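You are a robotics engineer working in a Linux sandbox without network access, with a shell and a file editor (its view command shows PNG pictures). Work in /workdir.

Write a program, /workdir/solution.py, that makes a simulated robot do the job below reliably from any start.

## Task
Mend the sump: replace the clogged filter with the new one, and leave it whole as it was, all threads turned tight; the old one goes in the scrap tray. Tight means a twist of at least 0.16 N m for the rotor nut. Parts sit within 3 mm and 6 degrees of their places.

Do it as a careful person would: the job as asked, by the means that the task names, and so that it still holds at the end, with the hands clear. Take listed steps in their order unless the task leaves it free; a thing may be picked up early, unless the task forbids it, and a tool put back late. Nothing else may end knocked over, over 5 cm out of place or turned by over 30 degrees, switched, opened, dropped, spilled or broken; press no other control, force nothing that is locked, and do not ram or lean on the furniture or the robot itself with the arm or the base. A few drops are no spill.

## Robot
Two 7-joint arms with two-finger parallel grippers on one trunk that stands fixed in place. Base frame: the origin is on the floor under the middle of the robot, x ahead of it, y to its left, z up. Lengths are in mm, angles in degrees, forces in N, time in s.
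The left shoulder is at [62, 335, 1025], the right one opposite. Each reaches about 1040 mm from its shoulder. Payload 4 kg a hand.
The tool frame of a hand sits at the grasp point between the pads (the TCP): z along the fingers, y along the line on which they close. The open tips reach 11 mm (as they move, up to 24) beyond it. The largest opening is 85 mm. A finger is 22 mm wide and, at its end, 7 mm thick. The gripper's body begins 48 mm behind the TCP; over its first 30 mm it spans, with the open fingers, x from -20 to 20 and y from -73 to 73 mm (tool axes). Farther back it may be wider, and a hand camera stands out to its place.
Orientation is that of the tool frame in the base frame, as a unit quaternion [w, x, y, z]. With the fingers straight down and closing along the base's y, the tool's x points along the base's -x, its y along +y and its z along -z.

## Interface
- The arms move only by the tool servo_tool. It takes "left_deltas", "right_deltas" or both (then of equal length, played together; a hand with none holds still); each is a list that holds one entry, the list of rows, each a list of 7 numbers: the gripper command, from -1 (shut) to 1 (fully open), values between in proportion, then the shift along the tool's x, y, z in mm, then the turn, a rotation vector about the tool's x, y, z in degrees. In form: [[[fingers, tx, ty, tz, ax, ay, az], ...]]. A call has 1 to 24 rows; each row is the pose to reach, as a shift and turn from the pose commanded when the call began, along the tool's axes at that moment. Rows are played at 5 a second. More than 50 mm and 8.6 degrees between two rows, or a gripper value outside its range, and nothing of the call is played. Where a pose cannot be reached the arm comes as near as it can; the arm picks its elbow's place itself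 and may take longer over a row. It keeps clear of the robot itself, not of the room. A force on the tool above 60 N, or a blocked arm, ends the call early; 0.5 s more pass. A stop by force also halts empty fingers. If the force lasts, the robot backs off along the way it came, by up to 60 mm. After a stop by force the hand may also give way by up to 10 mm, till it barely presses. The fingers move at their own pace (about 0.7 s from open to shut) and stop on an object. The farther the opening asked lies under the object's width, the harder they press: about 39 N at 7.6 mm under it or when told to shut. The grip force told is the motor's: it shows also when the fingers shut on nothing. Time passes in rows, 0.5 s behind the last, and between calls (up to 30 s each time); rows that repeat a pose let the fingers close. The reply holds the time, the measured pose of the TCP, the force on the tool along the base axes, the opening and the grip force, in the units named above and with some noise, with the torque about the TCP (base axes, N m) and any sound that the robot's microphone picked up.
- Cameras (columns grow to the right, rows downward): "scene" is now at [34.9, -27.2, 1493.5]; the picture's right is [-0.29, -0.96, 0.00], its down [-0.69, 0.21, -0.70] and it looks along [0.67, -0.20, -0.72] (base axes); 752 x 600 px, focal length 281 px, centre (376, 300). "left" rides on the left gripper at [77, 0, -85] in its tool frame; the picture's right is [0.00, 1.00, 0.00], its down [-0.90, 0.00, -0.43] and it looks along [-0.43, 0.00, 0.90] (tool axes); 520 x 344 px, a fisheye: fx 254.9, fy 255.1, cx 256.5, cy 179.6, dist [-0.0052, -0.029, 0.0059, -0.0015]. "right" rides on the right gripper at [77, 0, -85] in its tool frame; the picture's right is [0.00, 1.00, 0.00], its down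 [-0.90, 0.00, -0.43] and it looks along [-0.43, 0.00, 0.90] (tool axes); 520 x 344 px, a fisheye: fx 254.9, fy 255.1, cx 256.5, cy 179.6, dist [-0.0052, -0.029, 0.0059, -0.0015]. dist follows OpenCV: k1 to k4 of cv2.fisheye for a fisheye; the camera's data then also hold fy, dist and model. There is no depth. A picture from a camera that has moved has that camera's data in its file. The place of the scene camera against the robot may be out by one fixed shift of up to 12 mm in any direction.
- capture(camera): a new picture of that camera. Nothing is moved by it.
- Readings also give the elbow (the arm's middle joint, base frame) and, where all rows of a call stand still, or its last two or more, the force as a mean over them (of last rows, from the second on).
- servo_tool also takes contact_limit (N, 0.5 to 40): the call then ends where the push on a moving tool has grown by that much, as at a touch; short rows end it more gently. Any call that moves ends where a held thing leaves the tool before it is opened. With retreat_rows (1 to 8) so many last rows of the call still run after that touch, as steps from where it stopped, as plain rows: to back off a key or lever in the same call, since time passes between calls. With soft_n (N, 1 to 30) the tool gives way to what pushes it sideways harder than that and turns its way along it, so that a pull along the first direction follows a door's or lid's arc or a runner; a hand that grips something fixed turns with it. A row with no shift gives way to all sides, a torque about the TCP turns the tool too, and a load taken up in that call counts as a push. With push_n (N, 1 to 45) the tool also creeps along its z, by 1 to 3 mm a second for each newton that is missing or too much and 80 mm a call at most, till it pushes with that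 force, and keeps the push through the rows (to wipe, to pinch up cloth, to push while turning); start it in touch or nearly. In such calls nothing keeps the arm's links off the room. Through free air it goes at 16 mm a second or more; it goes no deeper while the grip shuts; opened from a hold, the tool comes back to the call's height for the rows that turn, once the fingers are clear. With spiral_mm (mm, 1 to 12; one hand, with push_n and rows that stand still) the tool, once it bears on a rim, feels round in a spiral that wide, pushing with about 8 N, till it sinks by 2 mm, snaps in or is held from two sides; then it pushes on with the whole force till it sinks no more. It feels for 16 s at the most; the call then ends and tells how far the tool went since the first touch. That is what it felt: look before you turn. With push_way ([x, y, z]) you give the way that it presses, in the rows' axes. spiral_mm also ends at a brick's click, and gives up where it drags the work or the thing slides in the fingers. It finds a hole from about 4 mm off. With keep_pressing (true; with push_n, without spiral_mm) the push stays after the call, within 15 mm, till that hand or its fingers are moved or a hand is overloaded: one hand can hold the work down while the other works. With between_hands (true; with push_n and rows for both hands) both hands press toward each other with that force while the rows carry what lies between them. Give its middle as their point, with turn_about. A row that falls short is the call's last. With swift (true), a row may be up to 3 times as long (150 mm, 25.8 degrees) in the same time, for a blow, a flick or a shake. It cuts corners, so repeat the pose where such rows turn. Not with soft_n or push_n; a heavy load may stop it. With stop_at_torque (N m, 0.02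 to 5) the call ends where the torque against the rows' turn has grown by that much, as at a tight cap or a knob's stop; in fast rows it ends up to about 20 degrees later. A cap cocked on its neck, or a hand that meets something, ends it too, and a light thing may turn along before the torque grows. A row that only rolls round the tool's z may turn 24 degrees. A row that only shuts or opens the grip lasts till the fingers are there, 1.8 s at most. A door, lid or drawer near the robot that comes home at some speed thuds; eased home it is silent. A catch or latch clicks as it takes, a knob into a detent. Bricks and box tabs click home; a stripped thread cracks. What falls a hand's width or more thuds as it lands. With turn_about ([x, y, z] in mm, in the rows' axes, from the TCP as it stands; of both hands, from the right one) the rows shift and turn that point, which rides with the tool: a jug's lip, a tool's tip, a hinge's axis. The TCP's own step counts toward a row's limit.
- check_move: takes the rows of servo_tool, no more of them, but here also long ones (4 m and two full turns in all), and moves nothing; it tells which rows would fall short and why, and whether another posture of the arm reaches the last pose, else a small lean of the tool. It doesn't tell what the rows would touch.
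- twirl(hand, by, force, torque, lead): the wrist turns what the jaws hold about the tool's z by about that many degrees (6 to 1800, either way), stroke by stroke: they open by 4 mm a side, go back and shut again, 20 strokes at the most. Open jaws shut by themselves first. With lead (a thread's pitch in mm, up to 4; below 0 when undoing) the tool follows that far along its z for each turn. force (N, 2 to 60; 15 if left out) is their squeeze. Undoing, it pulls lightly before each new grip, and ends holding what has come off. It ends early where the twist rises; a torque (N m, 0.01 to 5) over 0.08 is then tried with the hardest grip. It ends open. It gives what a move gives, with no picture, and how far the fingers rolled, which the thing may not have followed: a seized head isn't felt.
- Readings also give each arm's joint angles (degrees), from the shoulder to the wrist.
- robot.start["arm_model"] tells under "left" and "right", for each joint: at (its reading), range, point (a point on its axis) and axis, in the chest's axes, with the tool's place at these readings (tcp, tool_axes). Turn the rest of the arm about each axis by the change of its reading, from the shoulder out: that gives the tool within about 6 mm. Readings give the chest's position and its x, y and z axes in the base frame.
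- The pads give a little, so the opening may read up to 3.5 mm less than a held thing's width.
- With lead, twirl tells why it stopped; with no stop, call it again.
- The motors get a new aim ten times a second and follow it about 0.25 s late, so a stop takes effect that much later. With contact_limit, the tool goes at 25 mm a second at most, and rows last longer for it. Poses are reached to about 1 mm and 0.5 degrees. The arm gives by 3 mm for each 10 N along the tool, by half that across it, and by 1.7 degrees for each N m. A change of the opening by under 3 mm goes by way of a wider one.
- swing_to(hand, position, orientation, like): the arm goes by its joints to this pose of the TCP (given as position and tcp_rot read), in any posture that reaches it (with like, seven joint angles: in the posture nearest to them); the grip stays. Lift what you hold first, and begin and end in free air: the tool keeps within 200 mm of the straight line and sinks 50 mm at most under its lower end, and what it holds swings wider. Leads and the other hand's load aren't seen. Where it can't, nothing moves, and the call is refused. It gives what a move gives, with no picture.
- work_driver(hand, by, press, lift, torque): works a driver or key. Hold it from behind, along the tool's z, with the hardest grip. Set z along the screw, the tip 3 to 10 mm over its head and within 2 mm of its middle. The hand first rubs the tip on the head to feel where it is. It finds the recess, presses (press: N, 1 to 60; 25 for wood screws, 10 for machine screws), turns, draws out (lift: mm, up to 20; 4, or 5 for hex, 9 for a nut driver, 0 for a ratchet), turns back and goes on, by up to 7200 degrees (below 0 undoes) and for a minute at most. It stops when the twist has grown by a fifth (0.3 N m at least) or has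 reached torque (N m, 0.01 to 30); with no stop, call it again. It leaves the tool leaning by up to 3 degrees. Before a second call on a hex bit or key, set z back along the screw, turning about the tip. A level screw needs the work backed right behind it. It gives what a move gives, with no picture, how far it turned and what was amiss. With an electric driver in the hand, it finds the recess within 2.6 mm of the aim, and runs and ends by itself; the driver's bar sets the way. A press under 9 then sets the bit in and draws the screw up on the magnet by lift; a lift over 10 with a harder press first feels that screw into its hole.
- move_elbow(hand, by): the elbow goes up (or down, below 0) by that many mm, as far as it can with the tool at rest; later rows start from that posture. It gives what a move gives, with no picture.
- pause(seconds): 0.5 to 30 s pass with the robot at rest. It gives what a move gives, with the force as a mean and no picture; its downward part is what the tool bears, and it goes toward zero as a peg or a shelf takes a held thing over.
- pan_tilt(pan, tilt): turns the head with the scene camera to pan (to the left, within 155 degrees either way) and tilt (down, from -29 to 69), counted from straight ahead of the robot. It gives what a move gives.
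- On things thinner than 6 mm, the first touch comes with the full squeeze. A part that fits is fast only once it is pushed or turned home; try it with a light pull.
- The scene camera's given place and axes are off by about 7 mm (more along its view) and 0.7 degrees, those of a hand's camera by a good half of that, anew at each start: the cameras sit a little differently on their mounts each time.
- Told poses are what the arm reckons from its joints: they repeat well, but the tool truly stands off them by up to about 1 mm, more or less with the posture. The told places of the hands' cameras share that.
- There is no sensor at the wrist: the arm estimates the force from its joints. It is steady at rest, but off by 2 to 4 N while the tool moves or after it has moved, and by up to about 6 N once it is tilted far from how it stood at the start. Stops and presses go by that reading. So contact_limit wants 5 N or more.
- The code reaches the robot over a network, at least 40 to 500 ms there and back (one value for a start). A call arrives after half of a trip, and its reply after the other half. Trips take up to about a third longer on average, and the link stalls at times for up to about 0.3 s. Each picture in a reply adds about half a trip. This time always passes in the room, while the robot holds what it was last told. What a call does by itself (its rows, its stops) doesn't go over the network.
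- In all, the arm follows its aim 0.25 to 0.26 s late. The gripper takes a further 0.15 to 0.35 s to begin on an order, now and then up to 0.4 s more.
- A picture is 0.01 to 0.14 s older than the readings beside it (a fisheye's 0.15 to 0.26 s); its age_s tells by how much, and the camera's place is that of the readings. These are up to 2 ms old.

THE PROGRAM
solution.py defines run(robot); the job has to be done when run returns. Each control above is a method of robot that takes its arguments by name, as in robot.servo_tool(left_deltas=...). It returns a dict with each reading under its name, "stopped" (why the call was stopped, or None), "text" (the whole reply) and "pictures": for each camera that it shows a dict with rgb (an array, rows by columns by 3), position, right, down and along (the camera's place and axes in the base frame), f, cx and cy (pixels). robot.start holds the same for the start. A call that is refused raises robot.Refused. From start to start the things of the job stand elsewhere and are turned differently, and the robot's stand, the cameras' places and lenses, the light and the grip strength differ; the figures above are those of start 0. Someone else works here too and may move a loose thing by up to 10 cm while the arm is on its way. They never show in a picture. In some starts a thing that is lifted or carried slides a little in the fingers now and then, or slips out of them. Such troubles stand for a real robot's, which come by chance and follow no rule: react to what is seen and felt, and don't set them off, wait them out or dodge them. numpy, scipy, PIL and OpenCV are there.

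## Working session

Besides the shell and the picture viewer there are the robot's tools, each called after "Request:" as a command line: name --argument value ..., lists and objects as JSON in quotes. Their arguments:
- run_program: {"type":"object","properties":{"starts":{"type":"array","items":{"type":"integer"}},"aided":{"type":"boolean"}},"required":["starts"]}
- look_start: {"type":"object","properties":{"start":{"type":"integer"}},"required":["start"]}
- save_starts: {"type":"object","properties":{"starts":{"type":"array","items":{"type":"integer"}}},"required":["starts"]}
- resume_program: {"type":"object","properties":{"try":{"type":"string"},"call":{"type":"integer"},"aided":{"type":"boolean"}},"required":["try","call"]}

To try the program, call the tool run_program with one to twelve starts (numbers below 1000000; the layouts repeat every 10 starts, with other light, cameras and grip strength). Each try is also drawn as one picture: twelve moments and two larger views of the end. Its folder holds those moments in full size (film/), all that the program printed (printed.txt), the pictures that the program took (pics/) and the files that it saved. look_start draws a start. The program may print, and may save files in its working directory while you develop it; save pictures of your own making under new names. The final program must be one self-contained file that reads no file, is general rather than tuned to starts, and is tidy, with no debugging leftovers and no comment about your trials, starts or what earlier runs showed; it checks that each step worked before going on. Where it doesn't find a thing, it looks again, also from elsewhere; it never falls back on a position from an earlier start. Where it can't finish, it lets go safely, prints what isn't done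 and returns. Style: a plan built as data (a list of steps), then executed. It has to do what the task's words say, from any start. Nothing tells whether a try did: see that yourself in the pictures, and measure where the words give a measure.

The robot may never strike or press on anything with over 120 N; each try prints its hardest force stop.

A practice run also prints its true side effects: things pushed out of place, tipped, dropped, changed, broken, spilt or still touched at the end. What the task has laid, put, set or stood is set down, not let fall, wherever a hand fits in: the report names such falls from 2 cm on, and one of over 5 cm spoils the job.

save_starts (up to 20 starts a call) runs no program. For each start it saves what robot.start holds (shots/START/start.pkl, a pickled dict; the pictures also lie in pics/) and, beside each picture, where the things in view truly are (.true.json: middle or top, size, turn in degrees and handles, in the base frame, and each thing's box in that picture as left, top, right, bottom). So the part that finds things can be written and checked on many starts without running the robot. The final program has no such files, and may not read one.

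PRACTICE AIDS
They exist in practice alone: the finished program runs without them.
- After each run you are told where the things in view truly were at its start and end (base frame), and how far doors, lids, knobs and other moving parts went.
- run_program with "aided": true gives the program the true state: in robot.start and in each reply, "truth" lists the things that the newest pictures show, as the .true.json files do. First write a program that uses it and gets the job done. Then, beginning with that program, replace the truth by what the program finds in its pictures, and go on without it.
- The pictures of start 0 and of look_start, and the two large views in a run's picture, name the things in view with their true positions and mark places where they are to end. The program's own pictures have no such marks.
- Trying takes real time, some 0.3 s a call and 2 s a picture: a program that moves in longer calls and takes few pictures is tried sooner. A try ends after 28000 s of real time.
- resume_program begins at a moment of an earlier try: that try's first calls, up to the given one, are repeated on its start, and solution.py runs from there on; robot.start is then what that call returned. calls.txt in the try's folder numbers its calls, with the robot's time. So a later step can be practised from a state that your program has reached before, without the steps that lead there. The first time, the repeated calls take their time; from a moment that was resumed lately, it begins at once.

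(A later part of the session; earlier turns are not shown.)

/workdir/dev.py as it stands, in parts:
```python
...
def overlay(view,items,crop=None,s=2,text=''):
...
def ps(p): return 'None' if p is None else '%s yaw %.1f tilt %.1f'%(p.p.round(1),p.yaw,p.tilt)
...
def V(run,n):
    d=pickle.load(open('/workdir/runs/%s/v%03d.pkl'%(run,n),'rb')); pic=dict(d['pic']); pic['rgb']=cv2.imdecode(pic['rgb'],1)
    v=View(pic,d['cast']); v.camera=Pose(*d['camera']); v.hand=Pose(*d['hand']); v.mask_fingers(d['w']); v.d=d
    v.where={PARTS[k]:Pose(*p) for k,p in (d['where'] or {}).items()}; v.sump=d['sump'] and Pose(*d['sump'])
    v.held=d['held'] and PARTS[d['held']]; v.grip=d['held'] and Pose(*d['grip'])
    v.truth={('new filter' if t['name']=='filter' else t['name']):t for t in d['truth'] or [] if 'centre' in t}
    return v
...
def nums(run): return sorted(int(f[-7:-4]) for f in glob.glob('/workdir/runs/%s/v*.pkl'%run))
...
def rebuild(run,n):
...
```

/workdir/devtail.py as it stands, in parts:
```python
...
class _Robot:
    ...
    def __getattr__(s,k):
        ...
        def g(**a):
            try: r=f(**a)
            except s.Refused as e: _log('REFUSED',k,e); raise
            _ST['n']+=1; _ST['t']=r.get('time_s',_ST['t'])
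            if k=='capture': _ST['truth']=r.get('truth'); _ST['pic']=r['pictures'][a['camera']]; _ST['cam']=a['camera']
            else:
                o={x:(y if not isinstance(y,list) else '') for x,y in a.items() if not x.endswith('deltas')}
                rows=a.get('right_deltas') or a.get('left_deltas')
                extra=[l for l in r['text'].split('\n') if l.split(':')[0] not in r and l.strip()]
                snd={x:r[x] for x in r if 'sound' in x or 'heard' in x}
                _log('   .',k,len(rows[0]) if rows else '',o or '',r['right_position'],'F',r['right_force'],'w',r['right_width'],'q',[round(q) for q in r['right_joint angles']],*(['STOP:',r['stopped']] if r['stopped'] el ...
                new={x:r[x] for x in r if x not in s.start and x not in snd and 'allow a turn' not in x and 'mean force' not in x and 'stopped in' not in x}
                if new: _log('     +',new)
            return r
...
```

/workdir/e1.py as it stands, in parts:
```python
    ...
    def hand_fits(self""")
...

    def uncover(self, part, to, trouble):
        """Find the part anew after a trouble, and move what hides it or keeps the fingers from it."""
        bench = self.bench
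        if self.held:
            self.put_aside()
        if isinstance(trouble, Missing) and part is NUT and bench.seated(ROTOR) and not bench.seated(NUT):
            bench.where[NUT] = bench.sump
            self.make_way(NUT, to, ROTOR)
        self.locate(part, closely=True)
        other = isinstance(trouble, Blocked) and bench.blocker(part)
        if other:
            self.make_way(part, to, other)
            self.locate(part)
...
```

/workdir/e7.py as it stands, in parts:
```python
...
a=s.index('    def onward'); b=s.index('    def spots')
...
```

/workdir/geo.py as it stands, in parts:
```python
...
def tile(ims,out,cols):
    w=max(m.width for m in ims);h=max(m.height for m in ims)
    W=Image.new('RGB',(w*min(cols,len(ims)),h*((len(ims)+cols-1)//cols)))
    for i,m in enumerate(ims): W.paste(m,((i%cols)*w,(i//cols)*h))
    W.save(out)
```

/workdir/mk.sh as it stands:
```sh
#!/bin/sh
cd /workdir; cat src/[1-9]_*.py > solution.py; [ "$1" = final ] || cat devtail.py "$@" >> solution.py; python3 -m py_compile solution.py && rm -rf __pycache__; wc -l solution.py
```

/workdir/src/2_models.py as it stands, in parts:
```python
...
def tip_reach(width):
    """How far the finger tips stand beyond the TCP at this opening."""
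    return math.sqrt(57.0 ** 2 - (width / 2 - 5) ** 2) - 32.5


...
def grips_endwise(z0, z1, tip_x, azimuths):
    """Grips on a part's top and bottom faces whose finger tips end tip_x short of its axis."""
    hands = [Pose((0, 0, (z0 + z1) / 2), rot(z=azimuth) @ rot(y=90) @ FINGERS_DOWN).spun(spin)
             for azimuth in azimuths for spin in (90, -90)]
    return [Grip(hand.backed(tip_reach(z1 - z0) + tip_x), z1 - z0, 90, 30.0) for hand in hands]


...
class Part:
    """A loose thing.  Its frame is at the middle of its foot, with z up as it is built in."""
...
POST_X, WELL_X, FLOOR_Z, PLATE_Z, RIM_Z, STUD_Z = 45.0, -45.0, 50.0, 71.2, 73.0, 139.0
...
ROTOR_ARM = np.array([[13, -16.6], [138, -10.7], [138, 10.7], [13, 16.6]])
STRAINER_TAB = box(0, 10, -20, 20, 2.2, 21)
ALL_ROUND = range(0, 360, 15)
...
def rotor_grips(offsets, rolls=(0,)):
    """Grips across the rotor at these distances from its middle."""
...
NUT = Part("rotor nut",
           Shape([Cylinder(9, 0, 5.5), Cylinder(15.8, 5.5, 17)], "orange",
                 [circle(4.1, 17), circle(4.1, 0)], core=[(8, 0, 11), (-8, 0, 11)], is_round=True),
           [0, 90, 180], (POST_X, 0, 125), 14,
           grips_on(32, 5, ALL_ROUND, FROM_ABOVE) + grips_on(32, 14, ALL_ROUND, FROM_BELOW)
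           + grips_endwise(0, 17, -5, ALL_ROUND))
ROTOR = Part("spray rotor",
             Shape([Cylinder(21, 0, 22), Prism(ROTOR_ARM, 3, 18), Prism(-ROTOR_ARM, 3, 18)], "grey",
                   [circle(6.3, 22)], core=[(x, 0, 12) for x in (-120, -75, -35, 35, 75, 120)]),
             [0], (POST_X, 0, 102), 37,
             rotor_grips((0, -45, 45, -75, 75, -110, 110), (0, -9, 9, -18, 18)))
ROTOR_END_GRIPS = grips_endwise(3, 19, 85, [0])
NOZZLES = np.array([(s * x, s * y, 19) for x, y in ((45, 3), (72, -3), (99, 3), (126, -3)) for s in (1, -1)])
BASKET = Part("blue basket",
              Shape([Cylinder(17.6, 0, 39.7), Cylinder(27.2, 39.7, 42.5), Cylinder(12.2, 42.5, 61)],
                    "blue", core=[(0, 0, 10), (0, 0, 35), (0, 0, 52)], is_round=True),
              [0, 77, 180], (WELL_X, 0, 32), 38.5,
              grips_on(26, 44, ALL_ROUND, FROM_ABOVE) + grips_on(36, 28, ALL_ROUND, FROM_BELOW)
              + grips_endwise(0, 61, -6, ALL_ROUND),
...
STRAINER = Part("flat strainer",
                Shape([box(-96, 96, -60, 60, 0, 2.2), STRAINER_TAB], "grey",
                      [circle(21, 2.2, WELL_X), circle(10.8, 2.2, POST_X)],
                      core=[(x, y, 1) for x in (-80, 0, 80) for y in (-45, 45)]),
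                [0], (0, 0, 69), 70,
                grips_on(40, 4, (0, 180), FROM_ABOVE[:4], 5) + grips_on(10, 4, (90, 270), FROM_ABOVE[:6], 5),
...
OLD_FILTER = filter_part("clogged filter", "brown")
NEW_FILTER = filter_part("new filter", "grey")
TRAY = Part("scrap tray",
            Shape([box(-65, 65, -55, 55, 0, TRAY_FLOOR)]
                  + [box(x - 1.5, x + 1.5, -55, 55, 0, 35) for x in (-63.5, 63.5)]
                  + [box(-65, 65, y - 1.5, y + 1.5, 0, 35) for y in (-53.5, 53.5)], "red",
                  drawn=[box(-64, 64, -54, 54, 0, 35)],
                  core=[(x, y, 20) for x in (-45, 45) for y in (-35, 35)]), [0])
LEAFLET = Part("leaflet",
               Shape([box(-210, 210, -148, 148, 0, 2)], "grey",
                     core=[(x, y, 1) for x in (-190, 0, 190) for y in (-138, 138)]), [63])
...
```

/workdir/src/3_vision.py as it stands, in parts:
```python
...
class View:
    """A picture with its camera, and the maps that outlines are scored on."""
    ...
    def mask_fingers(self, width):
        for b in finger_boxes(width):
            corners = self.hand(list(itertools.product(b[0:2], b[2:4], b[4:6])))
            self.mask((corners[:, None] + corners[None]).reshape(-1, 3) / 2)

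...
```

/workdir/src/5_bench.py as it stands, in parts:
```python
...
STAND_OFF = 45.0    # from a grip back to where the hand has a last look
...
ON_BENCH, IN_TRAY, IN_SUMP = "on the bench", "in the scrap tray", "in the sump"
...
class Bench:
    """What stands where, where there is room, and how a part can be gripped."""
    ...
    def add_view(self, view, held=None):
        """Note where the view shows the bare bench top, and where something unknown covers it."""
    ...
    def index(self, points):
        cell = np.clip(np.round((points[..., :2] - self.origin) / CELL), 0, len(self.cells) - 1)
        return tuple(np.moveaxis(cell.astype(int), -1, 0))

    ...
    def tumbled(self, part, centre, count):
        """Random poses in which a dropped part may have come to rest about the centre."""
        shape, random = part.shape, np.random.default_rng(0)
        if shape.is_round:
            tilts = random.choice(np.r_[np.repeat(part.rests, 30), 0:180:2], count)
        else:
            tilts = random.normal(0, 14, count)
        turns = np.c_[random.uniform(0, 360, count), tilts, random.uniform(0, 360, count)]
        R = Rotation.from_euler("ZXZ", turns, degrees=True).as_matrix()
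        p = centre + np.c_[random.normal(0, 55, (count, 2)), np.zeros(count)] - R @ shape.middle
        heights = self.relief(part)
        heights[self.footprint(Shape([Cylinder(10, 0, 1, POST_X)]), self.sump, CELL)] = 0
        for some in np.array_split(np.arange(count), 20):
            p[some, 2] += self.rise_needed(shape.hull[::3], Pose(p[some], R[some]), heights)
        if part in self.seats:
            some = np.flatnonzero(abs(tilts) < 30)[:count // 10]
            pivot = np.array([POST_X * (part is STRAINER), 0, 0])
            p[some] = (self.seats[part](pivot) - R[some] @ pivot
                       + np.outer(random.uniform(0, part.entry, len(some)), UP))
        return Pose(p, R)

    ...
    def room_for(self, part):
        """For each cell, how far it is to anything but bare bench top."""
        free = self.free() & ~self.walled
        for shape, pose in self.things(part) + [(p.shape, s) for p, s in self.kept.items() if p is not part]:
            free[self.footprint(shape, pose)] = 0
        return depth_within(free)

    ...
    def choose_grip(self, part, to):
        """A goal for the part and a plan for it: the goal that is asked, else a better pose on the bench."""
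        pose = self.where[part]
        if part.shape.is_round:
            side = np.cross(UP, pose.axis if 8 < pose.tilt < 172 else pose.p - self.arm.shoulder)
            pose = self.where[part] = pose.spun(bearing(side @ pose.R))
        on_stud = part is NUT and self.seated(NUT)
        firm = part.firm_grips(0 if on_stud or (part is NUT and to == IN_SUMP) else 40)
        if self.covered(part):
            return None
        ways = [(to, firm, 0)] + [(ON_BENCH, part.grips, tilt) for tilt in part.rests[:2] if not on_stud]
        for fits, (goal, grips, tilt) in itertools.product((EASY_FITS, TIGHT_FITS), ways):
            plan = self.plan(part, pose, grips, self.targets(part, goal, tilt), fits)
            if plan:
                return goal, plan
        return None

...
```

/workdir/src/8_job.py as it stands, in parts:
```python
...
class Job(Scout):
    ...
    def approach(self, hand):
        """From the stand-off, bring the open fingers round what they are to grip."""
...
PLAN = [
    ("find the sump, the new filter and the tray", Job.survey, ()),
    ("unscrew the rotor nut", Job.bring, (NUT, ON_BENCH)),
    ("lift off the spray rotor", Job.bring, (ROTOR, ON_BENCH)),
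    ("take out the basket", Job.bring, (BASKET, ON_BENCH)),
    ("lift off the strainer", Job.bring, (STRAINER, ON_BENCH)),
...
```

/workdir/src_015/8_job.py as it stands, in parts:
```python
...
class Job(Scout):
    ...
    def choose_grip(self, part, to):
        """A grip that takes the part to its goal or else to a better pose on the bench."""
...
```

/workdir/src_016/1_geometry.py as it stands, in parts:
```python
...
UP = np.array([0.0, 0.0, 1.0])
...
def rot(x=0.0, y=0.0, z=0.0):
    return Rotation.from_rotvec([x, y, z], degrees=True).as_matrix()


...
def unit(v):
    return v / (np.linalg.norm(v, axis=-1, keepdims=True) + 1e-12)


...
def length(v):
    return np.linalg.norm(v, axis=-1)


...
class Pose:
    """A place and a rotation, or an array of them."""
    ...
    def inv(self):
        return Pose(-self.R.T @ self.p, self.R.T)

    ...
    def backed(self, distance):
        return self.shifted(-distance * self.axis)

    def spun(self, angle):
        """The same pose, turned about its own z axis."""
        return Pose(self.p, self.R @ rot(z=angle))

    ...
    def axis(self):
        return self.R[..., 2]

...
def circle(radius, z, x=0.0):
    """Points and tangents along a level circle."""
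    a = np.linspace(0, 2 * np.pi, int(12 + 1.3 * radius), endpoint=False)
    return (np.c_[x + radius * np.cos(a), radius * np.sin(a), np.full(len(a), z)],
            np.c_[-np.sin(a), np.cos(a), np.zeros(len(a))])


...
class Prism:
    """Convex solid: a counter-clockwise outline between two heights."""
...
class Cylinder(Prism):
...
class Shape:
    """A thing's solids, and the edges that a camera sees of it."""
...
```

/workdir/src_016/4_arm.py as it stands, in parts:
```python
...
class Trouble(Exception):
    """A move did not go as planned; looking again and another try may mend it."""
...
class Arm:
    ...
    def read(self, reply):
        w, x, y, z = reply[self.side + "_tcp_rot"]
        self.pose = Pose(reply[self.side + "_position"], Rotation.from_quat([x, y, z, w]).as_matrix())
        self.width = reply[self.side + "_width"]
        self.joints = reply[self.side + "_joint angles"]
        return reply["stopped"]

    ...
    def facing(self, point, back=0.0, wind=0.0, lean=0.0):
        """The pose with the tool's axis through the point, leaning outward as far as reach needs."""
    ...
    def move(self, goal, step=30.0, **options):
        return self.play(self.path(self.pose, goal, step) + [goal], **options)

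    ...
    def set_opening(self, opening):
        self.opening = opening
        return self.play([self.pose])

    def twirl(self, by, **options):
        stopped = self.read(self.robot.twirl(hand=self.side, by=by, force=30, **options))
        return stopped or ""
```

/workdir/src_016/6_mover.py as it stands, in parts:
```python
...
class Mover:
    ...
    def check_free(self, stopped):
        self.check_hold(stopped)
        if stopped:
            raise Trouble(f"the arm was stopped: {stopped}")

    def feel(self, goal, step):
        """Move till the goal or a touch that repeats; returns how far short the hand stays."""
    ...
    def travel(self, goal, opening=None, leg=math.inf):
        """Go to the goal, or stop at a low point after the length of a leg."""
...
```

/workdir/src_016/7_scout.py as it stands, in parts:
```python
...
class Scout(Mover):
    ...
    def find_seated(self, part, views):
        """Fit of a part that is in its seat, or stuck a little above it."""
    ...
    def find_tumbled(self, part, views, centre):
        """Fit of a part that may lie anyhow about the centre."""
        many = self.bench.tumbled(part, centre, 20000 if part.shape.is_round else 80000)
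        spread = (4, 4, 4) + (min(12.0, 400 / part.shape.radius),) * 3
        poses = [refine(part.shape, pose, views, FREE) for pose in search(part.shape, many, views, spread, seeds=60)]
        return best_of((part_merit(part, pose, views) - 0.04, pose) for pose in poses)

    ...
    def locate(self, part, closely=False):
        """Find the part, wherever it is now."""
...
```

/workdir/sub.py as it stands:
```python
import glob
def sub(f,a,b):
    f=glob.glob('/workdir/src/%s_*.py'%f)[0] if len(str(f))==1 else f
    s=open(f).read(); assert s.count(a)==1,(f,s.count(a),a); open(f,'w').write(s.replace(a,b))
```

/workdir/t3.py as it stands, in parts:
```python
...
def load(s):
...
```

```bash
cd /workdir && cp -r src src_017 && cat > e3.py <<'EOF'
from sub import sub
sub(2, '''ROTOR = Part("spray rotor",
             Shape([Cylinder(21, 0, 22), Prism(ROTOR_ARM, 3, 18), Prism(-ROTOR_ARM, 3, 18)], "grey",
                   [circle(6.3, 22)], core=[(x, 0, 12) for x in (-120, -75, -35, 35, 75, 120)]),
             [0], (POST_X, 0, 102), 37,
             rotor_grips((0, -45, 45, -75, 75, -110, 110), (0, -9, 9, -18, 18)))
''', '''ROTOR = Part("spray rotor",
             Shape(ROTOR_SOLIDS, "grey", [circle(6.3, 22)], core=ROTOR_CORE),
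             [0], (POST_X, 0, 102), 37,
             rotor_grips((0, -45, 45, -75, 75, -110, 110), (0, -9, 9, -18, 18)),
             Shape(ROTOR_SOLIDS + [Cylinder(15.8, 28.5, 40)], "grey", drawn=ROTOR_SOLIDS, core=ROTOR_CORE))
''')
sub(2, '''STRAINER_TAB = box''', '''ROTOR_SOLIDS = [Cylinder(21, 0, 22), Prism(ROTOR_ARM, 3, 18), Prism(-ROTOR_ARM, 3, 18)]
ROTOR_CORE = [(x, 0, 12) for x in (-120, -75, -35, 35, 75, 120)]
STRAINER_TAB = box''')
sub(5, '''        R = Rotation.from_euler("ZXZ", turns, degrees=True).as_matrix()
''', '''        if part is ROTOR:       # it may also stand on its edge
            turns[::5, 1:] = random.normal((90, 0), 3, (count // 5, 2))
        R = Rotation.from_euler("ZXZ", turns, degrees=True).as_matrix()
''')
sub(8, '''    def uncover(self, part, to, trouble):''', '''    def topple_rotor(self):
        """Push over a rotor that stands on its edge, toward the side that has more room."""
        arm, bench, pose = self.arm, self.bench, self.bench.where[ROTOR]
        top, room = pose(ROTOR.shape.middle) + 13 * UP, bench.room_for(ROTOR)
        ways = sorted((unit(pose.axis * [s, s, 0]) for s in (1, -1)), key=lambda v: -room[bench.index(top + 35 * v)])
        for way, wind in itertools.product(ways, (0, 45, -45, 90, -90)):
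            start, end = (arm.facing(top + push * way, tip_reach(0), wind) for push in (-35, 15))
            if all(bench.hand_fits(ROTOR, hand, 0, 2) for hand in (start, end)):
                self.travel(start.backed(STAND_OFF))
                arm.set_opening(0)
                self.approach(start)
                self.feel(end, 3)
                self.check_free(arm.move(arm.pose.backed(STAND_OFF), 8))
                return self.locate(ROTOR, closely=True)
        raise Trouble("there is no room to push it over")

    def uncover(self, part, to, trouble):''')
sub(8, '''        self.locate(part, closely=True)
        other =''', '''        if self.locate(part, closely=True).tilt > 60 and part is ROTOR:
            self.topple_rotor()
        other =''')
sub(4, '''        stopped = self.read(self.robot.twirl(hand=self.side, by=by, force=30, **options))
        return stopped or ""
''', '''        """Turn what the fingers are round; returns why the turning stopped early, if it did."""
        try:
            return self.read(self.robot.twirl(hand=self.side, by=by, force=30, **options)) or ""
        except self.robot.Refused as refusal:
            return str(refusal)
''')
EOF
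python3 e3.py && ./mk.sh && cat > t28.py <<'EOF'
from dev import *
J,v=rebuild('016_start0',302)
vs=[V('016_start0',n) for n in (297,299,302)]
t=time.time(); s,p=J.find_tumbled(ROTOR,vs,J.bench.where[ROTOR](ROTOR.shape.middle)); print('%.2f'%s,ps(p),p(ROTOR.shape.middle),p.axis,time.time()-t)
tile([overlay(u,[(ROTOR.shape,p)],s=1.2) for u in vs],'v/a.png',2)
# false "seated" fits where the rotor is off
for s in (20,23,25,31):
    run='017_start%d'%s; J,v=rebuild(run,nums(run)[11]); out=[]
    for n in nums(run)[12:]:
        u=V(run,n)
        if length(u.where[ROTOR].p-J.bench.seats[ROTOR].p)>100 and u.held is not ROTOR and length((u.hand.p-J.bench.sump.p)[:2])<120:
            out.append(round(J.find_seated(ROTOR,[u])[0],2))
    print(s,out)
EOF
python3 t28.py; grep -n "DROP\|TROUBLE" runs/016_start4/log.txt | cut -c1-140; grep -n "DROP\|TROUBLE" runs/016_start10/log.txt | cut -c1-140; sed -n '290,298p' runs/016_start0/calls.txt | cut -c1-200
```

```text
2061 solution.py
0.70 [540.4 -82.  758.5] yaw -90.3 tilt 87.5 [529.37278611 -81.91729493 759.01717136] [-0.99903335  0.00875133  0.04307883] 3.030649423599243
20 [np.float64(0.21), np.float64(0.14), np.float64(0.25), np.float64(0.32), np.float64(0.3), np.float64(0.54), np.float64(0.42), np.float64(0.47), np.float64(0.31), np.float64(0.27), np.float64(0.33), np.float64(0.11)]
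23 [np.float64(0.18), np.float64(0.18), np.float64(0.36), np.float64(0.3), np.float64(0.37), np.float64(0.65), np.float64(0.28), np.float64(0.42), np.float64(0.35), np.float64(0.19), np.float64(0.3), np.float64(0.38), np.float64(0.45)]
25 [np.float64(0.17), np.float64(0.09), np.float64(0.27), np.float64(0.34), np.float64(0.27), np.float64(0.35), np.float64(0.51), np.float64(0.43), np.float64(0.35), np.float64(0.3), np.float64(0.08), np.float64(0.09), np.float64(0.17), np.float64(0.22), np.float64(0.37), np.float64(0.28), np.float64(0.35), np.float64(0.06)]
31 [np.float64(0.36), np.float64(0.33), np.float64(0.24), np.float64(0.36), np.float64(0.37), np.float64(0.54), np.float64(0.44), np.float64(0.39), np.float64(0.38), np.float64(0.34), np.float64(0.36), np.float64(0.32)]
58: 58  362.1 DROP spray rotor row 13 of 24 at [ 671.2 -335.3  840.5] y-119.8 t0.2
60: 59  366.1 TROUBLE it slipped out of the fingers
179:164  580.9 DROP flat strainer row 13 of 15 at [ 667.8 -204.7  885.2] y-89.7 t0.0
181:165  584.9 TROUBLE it slipped out of the fingers
341:309  880.5 DROP rotor nut row 5 of 17 at [ 722.9 -270.3  869.8] y87.3 t0.1
343:310  882.9 TROUBLE it slipped out of the fingers
430:402 1107.2 TROUBLE the rotor nut is not to be seen
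524:500 1351.8 TROUBLE the rotor nut is not to be seen
36: 38  314.4 DROP rotor nut row 15 of 24 at [ 742.9 -297.9  825.5] y-119.9 t0.7
38: 39  320.1 TROUBLE it slipped out of the fingers
61: 59  365.8 DROP spray rotor row 5 of 24 at [ 617.1 -468.8  818.8] y169.0 t0.3
63: 60  368.2 TROUBLE it slipped out of the fingers
112:103  453.6 DROP flat strainer row 9 of 17 at [ 668.3 -204.8  857.1] y-89.9 t0.0
114:104  456.8 TROUBLE it slipped out of the fingers
157:142  534.5 DROP clogged filter row 16 of 24 at [ 727.  -290.4  826.8] y82.2 t0.1
159:143  539.7 TROUBLE it slipped out of the fingers
183:164  576.2 TROUBLE the fingers did not close on it as they should
203:181  607.1 TROUBLE the fingers did not close on it as they should
223:198  638.6 TROUBLE the fingers did not close on it as they should
244:216  670.3 TROUBLE the fingers did not close on it as they should
265:234  702.6 TROUBLE the fingers did not close on it as they should
286:252  735.0 TROUBLE the fingers did not close on it as they should
306:269  766.6 TROUBLE the fingers did not close on it as they should
327:287  798.6 TROUBLE the fingers did not close on it as they should
290 864.0 s servo_tool
291 865.1 s servo_tool
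292 867.0 s servo_tool
293 868.8 s servo_tool
294 871.5 s servo_tool
295 873.8 s servo_tool
296 877.5 s servo_tool
297 877.6 s capture
298 882.5 s servo_tool
```

View /workdir/v/a.png

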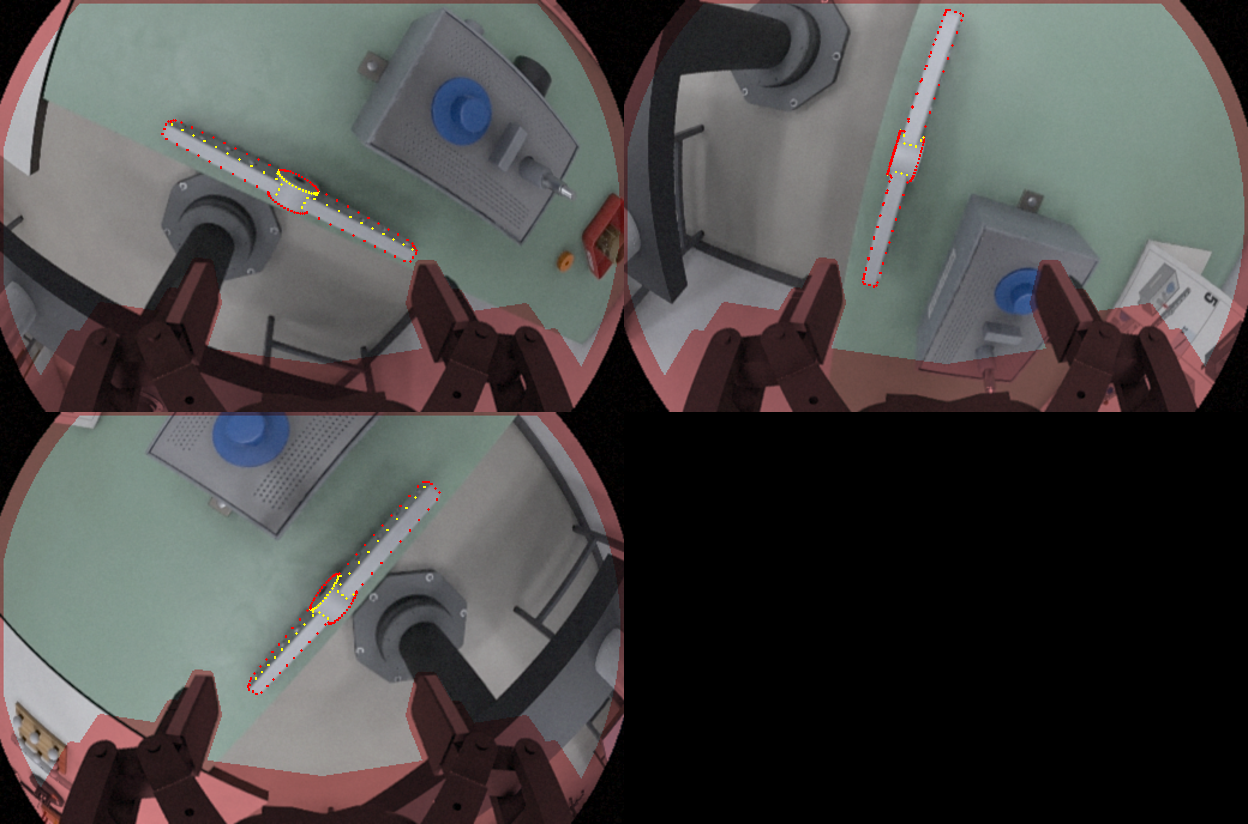

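```bash
cd /workdir && cat > res_tpl.py <<'EOF'


# ======== practice only: take up the job from a logged moment
import glob as _glob
_PARTS={p.name:p for p in (NUT,ROTOR,BASKET,STRAINER,OLD_FILTER,NEW_FILTER,TRAY,LEAFLET)}
def _V(n):
    d=_pk.load(open('/workdir/runs/%s/v%03d.pkl'%(_RUN,n),'rb')); pic=dict(d['pic']); pic['rgb']=cv2.imdecode(pic['rgb'],1)
    v=View(pic,d['cast']); v.camera=Pose(*d['camera']); v.hand=Pose(*d['hand']); v.mask_fingers(d['w']); v.d=d; return v
_Job0=Job
def Job(robot):
    now=robot.start; robot.start=_pk.load(open('/workdir/shots/%d/start.pkl'%int(_RUN.split('start')[1]),'rb'))
    J=_Job0(robot); J.arm=J.arms[1]; v=_V(_N); b=J.bench=Bench(Pose(*v.d['sump']),J.arm)
    J.correction=v.told.inv()@v.camera
    for f in sorted(_glob.glob('/workdir/runs/%s/v*.pkl'%_RUN))[1:]:
        k=int(f[-7:-4])
        if k<=_N:
            u=_V(k); u.camera=u.told@J.correction
            if u.d['where']: b.where={_PARTS[k]:Pose(*p) for k,p in u.d['where'].items()}
            if not u.d['held']: b.add_view(u)
    J.arm.read(robot.pause(seconds=0.5)); J.arm.opening=85
    return J
_bring0=_Job0.bring
def _first(j,part,to,afresh=False):
    _Job0.bring=_bring0
    try: j.uncover(part,to,Trouble('resumed'))
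    except Missing as m: j.uncover(part,to,m)
    return _bring0(j,part,to,afresh)
_Job0.bring=_first
PLAN[:]=[(a,_first if b is _bring0 else b,c) if i==0 else (a,b,c) for i,(a,b,c) in enumerate(PLAN[_STEP:])]
EOF
mkres(){ echo "_RUN,_N,_STEP='$1',$2,$3" > res_cfg.py; ./mk.sh res_cfg.py res_tpl.py; }; ls shots; mkres 016_start0 297 9; grep -n "SEE" runs/016_start4/log.txt | awk '$2>=309' | head -3 | cut -c1-120;  grep -n "SEE" runs/016_start10/log.txt | awk -F'[: ]+' '$2>=143' | head -3 | cut -c1-150
```

```text
0
1
10
11
12
13
14
15
16
17
18
19
2
3
4
5
6
7
8
9
2091 solution.py
115:109  470.4 SEE flat strainer 1.06 [ 593.5 -430.1  738.7] y89.9 t0.1 TRUE [594.0, -430.0, 750.0] y90.0 t0 z740.0 0.0s
119:112  477.1 SEE clogged filter 1.14 [ 668.2 -159.4  744.2] y-89.7 t0.0 TRUE [668.0, -160.0, 777.0] y-90.0 t0 z746.0 0
122:114  480.8 SEE clogged filter 1.23 [ 667.8 -159.1  744.3] y105.6 t0.0 TRUE [668.0, -160.0, 777.0] y-90.0 t0 z746.0 0
162:146  543.7 SEE clogged filter 0.88 [ 816.7 -249.   765.3] y76.5 t90.0 TRUE [847.0, -256.0, 766.0] y77.0 t90 z738.0 0.6s
164:148  547.2 SEE clogged filter 1.03 [ 816.7 -249.7  765.3] y77.4 t90.0 TRUE [847.0, -256.0, 766.0] y77.0 t90 z738.0 0.0s
166:150  550.9 SEE clogged filter 1.02 [ 816.7 -249.7  765.3] y77.2 t90.0 TRUE [847.0, -256.0, 766.0] y77.0 t90 z738.0 0.0s
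```

Request:
resume_program --try "016_start0" --call 297 --aided true

```text
start 0: the program ran to its end; ended at 1509 s after 196 calls; force stops 0; side effects: none; picture: runs/018_start0/film.png
truly, at the start (base frame, mm): filter middle [727.0, -19.0, 771.0], turned 126.0 degrees; flat strainer middle [668.0, -205.0, 819.0], turned -90.0 degrees; blue basket middle [668.0, -160.0, 802.0], turned -90.0 degrees; spray rotor middle [668.0, -250.0, 853.0], turned -90.0 degrees; rotor nut middle [668.0, -250.0, 874.0], turned -90.0 degrees; scrap tray top [709.0, -558.0, 744.0], turned -113.0 degrees
truly, at the end (base frame, mm): filter middle [668.0, -159.0, 777.0], turned 146.0 degrees; flat strainer middle [669.0, -204.0, 819.0], turned -90.0 degrees; blue basket middle [668.0, -159.0, 802.0], turned -90.0 degrees; spray rotor middle [560.0, -77.0, 761.0], turned -74.0 degrees; rotor nut middle [623.0, -505.0, 748.0], turned -129.0 degrees; clogged filter middle [709.0, -585.0, 775.0], turned -169.0 degrees; scrap tray top [710.0, -587.0, 744.0], turned -104.0 degrees
spray rotor: it cannot be gripped where it lies
spray rotor: it cannot be gripped where it lies
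spray rotor: it cannot be gripped where it lies
spray rotor: it cannot be gripped where it lies
spray rotor: it cannot be gripped where it lies
spray rotor: it cannot be gripped where it lies
spray rotor: it cannot be gripped where it lies
spray rotor: it cannot be gripped where it lies
spray rotor: it cannot be gripped where it lies
Stopped: the spray rotor could not be put in the sump. Not done: put the spray rotor back; set the rotor nut on its stud; turn the rotor nut tight; see that the rotor stands as it did; see that the clogged filter is still in the tray.
```

```bash
cd /workdir && head -70 runs/018_start0/log.txt | cut -c1-220 | sed 's/ q \[[^]]*\]//'
```

```text
  1  882.4    . pause  {'seconds': 0.5} [558.4, -84.9, 939.6] F [0.3, -1.0, 2.7] w 85.3  
  1  882.4      + {'truth': [{'name': 'filter', 'centre': [668.0, -159.0, 777.0], 'size': [52.0, 52.0, 62.0], 'yaw': 146.0, 'tilt': 0, 'foot_top_z': [746.0, 808.0]}, {'name': 'flat strainer', 'centre': [669.0, -204.0, 81
  1  882.4 TROUBLE resumed
  2  883.6    . servo_tool 3  [557.4, -84.8, 940.7] F [-0.4, -1.6, 3.3] w 85.3  
  2  883.6      + {'truth': [{'name': 'filter', 'centre': [668.0, -159.0, 777.0], 'size': [52.0, 52.0, 62.0], 'yaw': 146.0, 'tilt': 0, 'foot_top_z': [746.0, 808.0]}, {'name': 'flat strainer', 'centre': [669.0, -204.0, 81
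  3  883.6 SEE spray rotor 0.49 [530.1 -80.9 739.2] y-91.9 t0.0 TRUE [532.0, -83.0, 761.0] y-90.0 t90 z730.0 2.3s
  4  889.8    . servo_tool 14  [558.7, -85.4, 938.9] F [-0.5, -0.1, 1.6] w 85.3  
  4  889.8      + {'truth': [{'name': 'filter', 'centre': [668.0, -159.0, 777.0], 'size': [52.0, 52.0, 62.0], 'yaw': 146.0, 'tilt': 0, 'foot_top_z': [746.0, 808.0]}, {'name': 'flat strainer', 'centre': [669.0, -204.0, 81
  5  889.8 SEE spray rotor 0.42 [ 479.8 -246.   739.2] y-94.0 t0.0 TRUE [532.0, -83.0, 761.0] y-90.0 t90 z730.0 1.6s
  6  897.1    . servo_tool 24  [558.9, -84.7, 940.7] F [0.0, -2.7, 1.2] w 85.3  
  6  897.1      + {'truth': [{'name': 'filter', 'centre': [668.0, -159.0, 777.0], 'size': [52.0, 52.0, 62.0], 'yaw': 146.0, 'tilt': 0, 'foot_top_z': [746.0, 808.0]}, {'name': 'flat strainer', 'centre': [669.0, -204.0, 81
  7  898.1    . servo_tool 1  [557.2, -85.1, 939.9] F [0.3, -3.0, 1.3] w 85.3  
  7  898.1      + {'truth': [{'name': 'filter', 'centre': [668.0, -159.0, 777.0], 'size': [52.0, 52.0, 62.0], 'yaw': 146.0, 'tilt': 0, 'foot_top_z': [746.0, 808.0]}, {'name': 'flat strainer', 'centre': [669.0, -204.0, 81
  8  898.1 SEE spray rotor 0.40 [529.1 -86.8 739.2] y-90.9 t0.0 TRUE [532.0, -83.0, 761.0] y-90.0 t90 z730.0 2.6s
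  8  898.1 SEE spray rotor 0.50 [530.1 -80.7 739.1] y-91.8 t0.0 TRUE [532.0, -83.0, 761.0] y-90.0 t90 z730.0 7.2s
  9  915.8    . servo_tool 18  [495.6, -82.3, 841.1] F [-1.2, -2.7, 1.5] w 85.3  
  9  915.8      + {'truth': [{'name': 'filter', 'centre': [668.0, -159.0, 777.0], 'size': [52.0, 52.0, 62.0], 'yaw': 146.0, 'tilt': 0, 'foot_top_z': [746.0, 808.0]}, {'name': 'flat strainer', 'centre': [669.0, -204.0, 81
 10  917.6    . servo_tool 1  [495.1, -82.2, 840.9] F [-1.6, -2.3, 2.4] w 0.0  
 10  917.6      + {'truth': [{'name': 'filter', 'centre': [668.0, -159.0, 777.0], 'size': [52.0, 52.0, 62.0], 'yaw': 146.0, 'tilt': 0, 'foot_top_z': [746.0, 808.0]}, {'name': 'flat strainer', 'centre': [669.0, -204.0, 81
 11  918.9    . servo_tool 3  [493.8, -82.7, 826.7] F [-0.5, -1.8, 1.8] w 0.0  
 11  918.9      + {'truth': [{'name': 'filter', 'centre': [668.0, -159.0, 777.0], 'size': [52.0, 52.0, 62.0], 'yaw': 146.0, 'tilt': 0, 'foot_top_z': [746.0, 808.0]}, {'name': 'flat strainer', 'centre': [669.0, -204.0, 81
 12  919.9    . servo_tool 2  [494.7, -81.9, 826.4] F [-0.1, -1.3, 2.5] w 0.0  
 12  919.9      + {'truth': [{'name': 'filter', 'centre': [668.0, -159.0, 777.0], 'size': [52.0, 52.0, 62.0], 'yaw': 146.0, 'tilt': 0, 'foot_top_z': [746.0, 808.0]}, {'name': 'flat strainer', 'centre': [669.0, -204.0, 81
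 13  922.4    . servo_tool 9 {'contact_limit': 7.0} [494.5, -82.7, 796.4] F [-0.1, -0.8, 2.0] w 0.0  
 13  922.4      + {'truth': [{'name': 'filter', 'centre': [668.0, -159.0, 777.0], 'size': [52.0, 52.0, 62.0], 'yaw': 146.0, 'tilt': 0, 'foot_top_z': [746.0, 808.0]}, {'name': 'flat strainer', 'centre': [669.0, -204.0, 81
 14  926.7    . servo_tool 18 {'contact_limit': 7.0} [544.9, -82.7, 796.7] F [-0.7, -3.2, 1.2] w 0.0  
 14  926.7      + {'truth': [{'name': 'filter', 'centre': [668.0, -159.0, 777.0], 'size': [52.0, 52.0, 62.0], 'yaw': 146.0, 'tilt': 0, 'foot_top_z': [746.0, 808.0]}, {'name': 'flat strainer', 'centre': [669.0, -204.0, 81
 15  928.7    . servo_tool 7  [544.5, -82.5, 841.8] F [-0.3, -2.2, 3.3] w 0.0  
 15  928.7      + {'truth': [{'name': 'filter', 'centre': [668.0, -159.0, 777.0], 'size': [52.0, 52.0, 62.0], 'yaw': 146.0, 'tilt': 0, 'foot_top_z': [746.0, 808.0]}, {'name': 'flat strainer', 'centre': [669.0, -204.0, 81
 16  930.2    . servo_tool 4  [529.4, -83.0, 888.9] F [0.9, -1.1, 2.4] w 85.3  
 16  930.2      + {'truth': [{'name': 'filter', 'centre': [668.0, -159.0, 777.0], 'size': [52.0, 52.0, 62.0], 'yaw': 146.0, 'tilt': 0, 'foot_top_z': [746.0, 808.0]}, {'name': 'flat strainer', 'centre': [669.0, -204.0, 81
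 17  930.2 SEE spray rotor 0.39 [ 487.2 -267.8  739.2] y-90.5 t0.0 TRUE [569.0, -82.0, 761.0] y-88.0 t90 z730.0 2.4s
 18  936.4    . servo_tool 14  [530.3, -82.7, 888.9] F [0.5, -0.9, 0.9] w 85.3  
 18  936.4      + {'truth': [{'name': 'filter', 'centre': [668.0, -159.0, 777.0], 'size': [52.0, 52.0, 62.0], 'yaw': 146.0, 'tilt': 0, 'foot_top_z': [746.0, 808.0]}, {'name': 'flat strainer', 'centre': [669.0, -204.0, 81
 19  936.4 SEE spray rotor 0.49 [ 479.2 -284.5  739.2] y-93.8 t0.0 TRUE [569.0, -82.0, 761.0] y-88.0 t90 z730.0 1.6s
 20  943.7    . servo_tool 24  [530.0, -82.7, 888.8] F [-0.4, -1.4, -0.8] w 85.3  
 20  943.7      + {'truth': [{'name': 'filter', 'centre': [668.0, -159.0, 777.0], 'size': [52.0, 52.0, 62.0], 'yaw': 146.0, 'tilt': 0, 'foot_top_z': [746.0, 808.0]}, {'name': 'flat strainer', 'centre': [669.0, -204.0, 81
 21  944.5    . servo_tool 1  [529.8, -82.4, 889.3] F [-0.2, -1.4, -0.2] w 85.3  
 21  944.5      + {'truth': [{'name': 'filter', 'centre': [668.0, -159.0, 777.0], 'size': [52.0, 52.0, 62.0], 'yaw': 146.0, 'tilt': 0, 'foot_top_z': [746.0, 808.0]}, {'name': 'flat strainer', 'centre': [669.0, -204.0, 81
 22  944.5 SEE spray rotor 0.45 [ 583.4 -213.   739.2] y-83.5 t0.0 TRUE [569.0, -82.0, 761.0] y-88.0 t90 z730.0 2.3s
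 22  944.5 SEE spray rotor 0.38 [ 479.3 -284.6  739.1] y-94.1 t0.0 TRUE [569.0, -82.0, 761.0] y-88.0 t90 z730.0 8.3s
 23  963.5    . servo_tool 14  [568.4, -83.1, 889.4] F [-0.8, -1.3, 1.0] w 85.3  
 23  963.5      + {'truth': [{'name': 'filter', 'centre': [668.0, -159.0, 777.0], 'size': [52.0, 52.0, 62.0], 'yaw': 146.0, 'tilt': 0, 'foot_top_z': [746.0, 808.0]}, {'name': 'flat strainer', 'centre': [669.0, -204.0, 81
 24  963.5 SEE spray rotor 0.91 [557.  -82.3 759.1] y92.5 t90.1 TRUE [569.0, -82.0, 761.0] y-88.0 t90 z730.0 0.1s
 24  963.5 PLAN spray rotor NONE
 24  963.5 TROUBLE it cannot be gripped where it lies
 25  967.1    . servo_tool 3  [568.4, -83.1, 889.6] F [0.0, -1.4, 1.6] w 85.3  
 25  967.1      + {'truth': [{'name': 'filter', 'centre': [668.0, -159.0, 777.0], 'size': [52.0, 52.0, 62.0], 'yaw': 146.0, 'tilt': 0, 'foot_top_z': [746.0, 808.0]}, {'name': 'flat strainer', 'centre': [669.0, -204.0, 81
 26  967.1 SEE spray rotor 0.90 [557.4 -82.4 759.1] y92.6 t90.2 TRUE [569.0, -82.0, 761.0] y-88.0 t90 z730.0 0.0s
 27  970.9    . servo_tool 14  [568.4, -82.6, 888.5] F [-0.3, -1.4, 2.3] w 85.3  
 27  970.9      + {'truth': [{'name': 'filter', 'centre': [668.0, -159.0, 777.0], 'size': [52.0, 52.0, 62.0], 'yaw': 146.0, 'tilt': 0, 'foot_top_z': [746.0, 808.0]}, {'name': 'flat strainer', 'centre': [669.0, -204.0, 81
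 28  970.9 SEE spray rotor 0.89 [557.  -82.  759.2] y92.3 t88.6 TRUE [569.0, -82.0, 761.0] y-88.0 t90 z730.0 0.0s
 29  976.7    . servo_tool 24  [568.9, -81.7, 888.8] F [0.2, -1.8, 1.7] w 85.3  
 29  976.7      + {'truth': [{'name': 'filter', 'centre': [668.0, -159.0, 777.0], 'size': [52.0, 52.0, 62.0], 'yaw': 146.0, 'tilt': 0, 'foot_top_z': [746.0, 808.0]}, {'name': 'flat strainer', 'centre': [669.0, -204.0, 81
 30  977.5    . servo_tool 1  [568.0, -81.4, 888.9] F [0.2, -1.8, 1.2] w 85.3  
 30  977.5      + {'truth': [{'name': 'filter', 'centre': [668.0, -159.0, 777.0], 'size': [52.0, 52.0, 62.0], 'yaw': 146.0, 'tilt': 0, 'foot_top_z': [746.0, 808.0]}, {'name': 'flat strainer', 'centre': [669.0, -204.0, 81
 31  977.5 SEE spray rotor 0.83 [556.7 -81.5 759.6] y92.7 t91.5 TRUE [569.0, -82.0, 761.0] y-88.0 t90 z730.0 0.0s
 31  977.5 SEE spray rotor 0.87 [557.2 -82.2 759.1] y92.4 t89.8 TRUE [569.0, -82.0, 761.0] y-88.0 t90 z730.0 0.1s
 32  987.8    . servo_tool 24  [600.9, -81.5, 846.4] F [0.4, -1.9, 0.8] w 85.3  
 32  987.8      + {'truth': [{'name': 'filter', 'centre': [668.0, -159.0, 777.0], 'size': [52.0, 52.0, 62.0], 'yaw': 146.0, 'tilt': 0, 'foot_top_z': [746.0, 808.0]}, {'name': 'flat strainer', 'centre': [669.0, -204.0, 81
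 33  989.2    . servo_tool 4  [603.1, -80.9, 841.7] F [2.5, -2.1, 1.2] w 85.3  
 33  989.2      + {'truth': [{'name': 'filter', 'centre': [668.0, -159.0, 777.0], 'size': [52.0, 52.0, 62.0], 'yaw': 146.0, 'tilt': 0, 'foot_top_z': [746.0, 808.0]}, {'name': 'flat strainer', 'centre': [669.0, -204.0, 81
 34  991.0    . servo_tool 1  [603.0, -80.9, 841.5] F [2.1, -1.7, 1.3] w 0.0  
 34  991.0      + {'truth': [{'name': 'filter', 'centre': [668.0, -159.0, 777.0], 'size': [52.0, 52.0, 62.0], 'yaw': 146.0, 'tilt': 0, 'foot_top_z': [746.0, 808.0]}, {'name': 'flat strainer', 'centre': [669.0, -204.0, 81
 35  992.3    . servo_tool 3  [603.0, -80.5, 826.6] F [2.0, -0.9, 2.6] w 0.0  
 35  992.3      + {'truth': [{'name': 'filter', 'centre': [668.0, -159.0, 777.0], 'size': [52.0, 52.0, 62.0], 'yaw': 146.0, 'tilt': 0, 'foot_top_z': [746.0, 808.0]}, {'name': 'flat strainer', 'centre': [669.0, -204.0, 81
 36  994.8    . servo_tool 9 {'contact_limit': 7.0} [603.5, -80.0, 796.2] F [0.4, -0.9, 1.5] w 0.0  
 36  994.8      + {'truth': [{'name': 'filter', 'centre': [668.0, -159.0, 777.0], 'size': [52.0, 52.0, 62.0], 'yaw': 146.0, 'tilt': 0, 'foot_top_z': [746.0, 808.0]}, {'name': 'flat strainer', 'centre': [669.0, -204.0, 81
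 37  999.0    . servo_tool 18 {'contact_limit': 7.0} [553.2, -82.2, 797.2] F [0.2, -1.7, 1.4] w 0.0  
 37  999.0      + {'truth': [{'name': 'filter', 'centre': [668.0, -159.0, 777.0], 'size': [52.0, 52.0, 62.0], 'yaw': 146.0, 'tilt': 0, 'foot_top_z': [746.0, 808.0]}, {'name': 'flat strainer', 'centre': [669.0, -204.0, 81
```

```bash
cd /workdir && cat > e4.py <<'EOF'
from sub import sub
import re
s=open('src/8_job.py').read()
a=s.index('    def topple_rotor'); b=s.index('    def uncover')
open('src/8_job.py','w').write(s[:a]+s[b:])
sub(8,'''        if self.locate(part, closely=True).tilt > 60 and part is ROTOR:
            self.topple_rotor()
''','''        self.locate(part, closely=True)
''')
sub(2,'''ROTOR_END_GRIPS = grips_endwise(3, 19, 85, [0])
''','''ROTOR_END_GRIPS = grips_endwise(3, 19, 85, [0])
ROTOR_EDGE_GRIPS = grips_endwise(0, 22, 5, [90])
''')
sub(5,'''        for fits, (goal, grips, tilt) in itertools''','''        if part is ROTOR and pose.tilt > 60:    # on its edge: set down well past its tipping point
            pose = self.where[part] = pose.spun(180 * (pose.R[2, 1] < 0))
            ways = [(ON_BENCH, ROTOR_EDGE_GRIPS, 45)]
        for fits, (goal, grips, tilt) in itertools''')
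EOF
python3 e4.py && sed -i "s/if x not in s.start and x not in snd/if x != 'truth' and x not in s.start and x not in snd/" devtail.py && cat > t29.py <<'EOF'
from dev import *
J,v=rebuild('016_start0',302); b=J.bench
for g in ROTOR_EDGE_GRIPS: print(g.pose.p.round(1),g.pose.axis.round(2))
for yaw in (-90,90,-60,-120):
  for x in (540,560):
    b.where[ROTOR]=Pose([x,-82,760],rot(z=yaw)@rot(x=90)); t=time.time()
    r=b.choose_grip(ROTOR,IN_SUMP); print(yaw,x,r and (r[0],r[1][1],ps(r[1][2]),ps(r[1][2]@r[1][0].pose),'%.0f'%J.arm.wind(r[1][2]@r[1][0].pose),'%.0f'%J.arm.wind(b.where[ROTOR]@r[1][0].pose)),'%.1f'%(time.time()-t))
EOF
python3 t29.py; echo "_RUN,_N,_STEP='016_start0',297,9" > res_cfg.py; ./mk.sh res_cfg.py res_tpl.py
```

```text
[ 0.  29.2 11. ] [-0. -1. -0.]
[ 0.  29.2 11. ] [-0. -1. -0.]
-90 540 ('on the bench', 38, '[ 710.7 -406.9  754. ] yaw 165.0 tilt 45.0', '[ 707.4 -419.3  782.4] yaw -15.0 tilt 135.0', '12', '62') 0.3
-90 560 ('on the bench', 38, '[ 710.7 -406.9  754. ] yaw 165.0 tilt 45.0', '[ 707.4 -419.3  782.4] yaw -15.0 tilt 135.0', '12', '63') 0.2
90 540 ('on the bench', 38, '[ 699.7 -451.8  754. ] yaw -15.0 tilt 45.0', '[ 703.1 -439.4  782.4] yaw -15.0 tilt 135.0', '-24', '63') 0.4
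90 560 ('on the bench', 38, '[ 699.7 -451.8  754. ] yaw -15.0 tilt 45.0', '[ 703.1 -439.4  782.4] yaw -15.0 tilt 135.0', '-24', '64') 0.4
-60 540 ('on the bench', 38, '[ 699.7 -451.8  754. ] yaw -15.0 tilt 45.0', '[ 703.1 -439.4  782.4] yaw -15.0 tilt 135.0', '-24', '-88') 0.4
-60 560 ('on the bench', 38, '[ 699.7 -451.8  754. ] yaw -15.0 tilt 45.0', '[ 703.1 -439.4  782.4] yaw -15.0 tilt 135.0', '-24', '-87') 0.4
-120 540 ('on the bench', 38, '[ 710.7 -406.9  754. ] yaw 165.0 tilt 45.0', '[ 707.4 -419.3  782.4] yaw -15.0 tilt 135.0', '12', '31') 0.2
-120 560 ('on the bench', 38, '[ 710.7 -406.9  754. ] yaw 165.0 tilt 45.0', '[ 707.4 -419.3  782.4] yaw -15.0 tilt 135.0', '12', '32') 0.3
2078 solution.py
```

Request:
resume_program --try "016_start0" --call 297 --aided true

```text
start 0: the program ran to its end; ended at 1288 s after 97 calls; force stops 0; side effects: none; picture: runs/019_start0/film.png
truly, at the start (base frame, mm): filter middle [727.0, -19.0, 771.0], turned 126.0 degrees; flat strainer middle [668.0, -205.0, 819.0], turned -90.0 degrees; blue basket middle [668.0, -160.0, 802.0], turned -90.0 degrees; spray rotor middle [668.0, -250.0, 853.0], turned -90.0 degrees; rotor nut middle [668.0, -250.0, 874.0], turned -90.0 degrees; scrap tray top [709.0, -558.0, 744.0], turned -113.0 degrees
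truly, at the end (base frame, mm): flat strainer middle [669.0, -204.0, 819.0], turned -90.0 degrees; blue basket middle [668.0, -159.0, 802.0], turned -90.0 degrees; spray rotor middle [669.0, -250.0, 853.0], turned 90.0 degrees; rotor nut middle [668.0, -250.0, 874.0], turned -97.0 degrees; clogged filter middle [709.0, -585.0, 775.0], turned -169.0 degrees; scrap tray top [710.0, -587.0, 744.0], turned -104.0 degrees
The filter is replaced and the sump is whole again.
```

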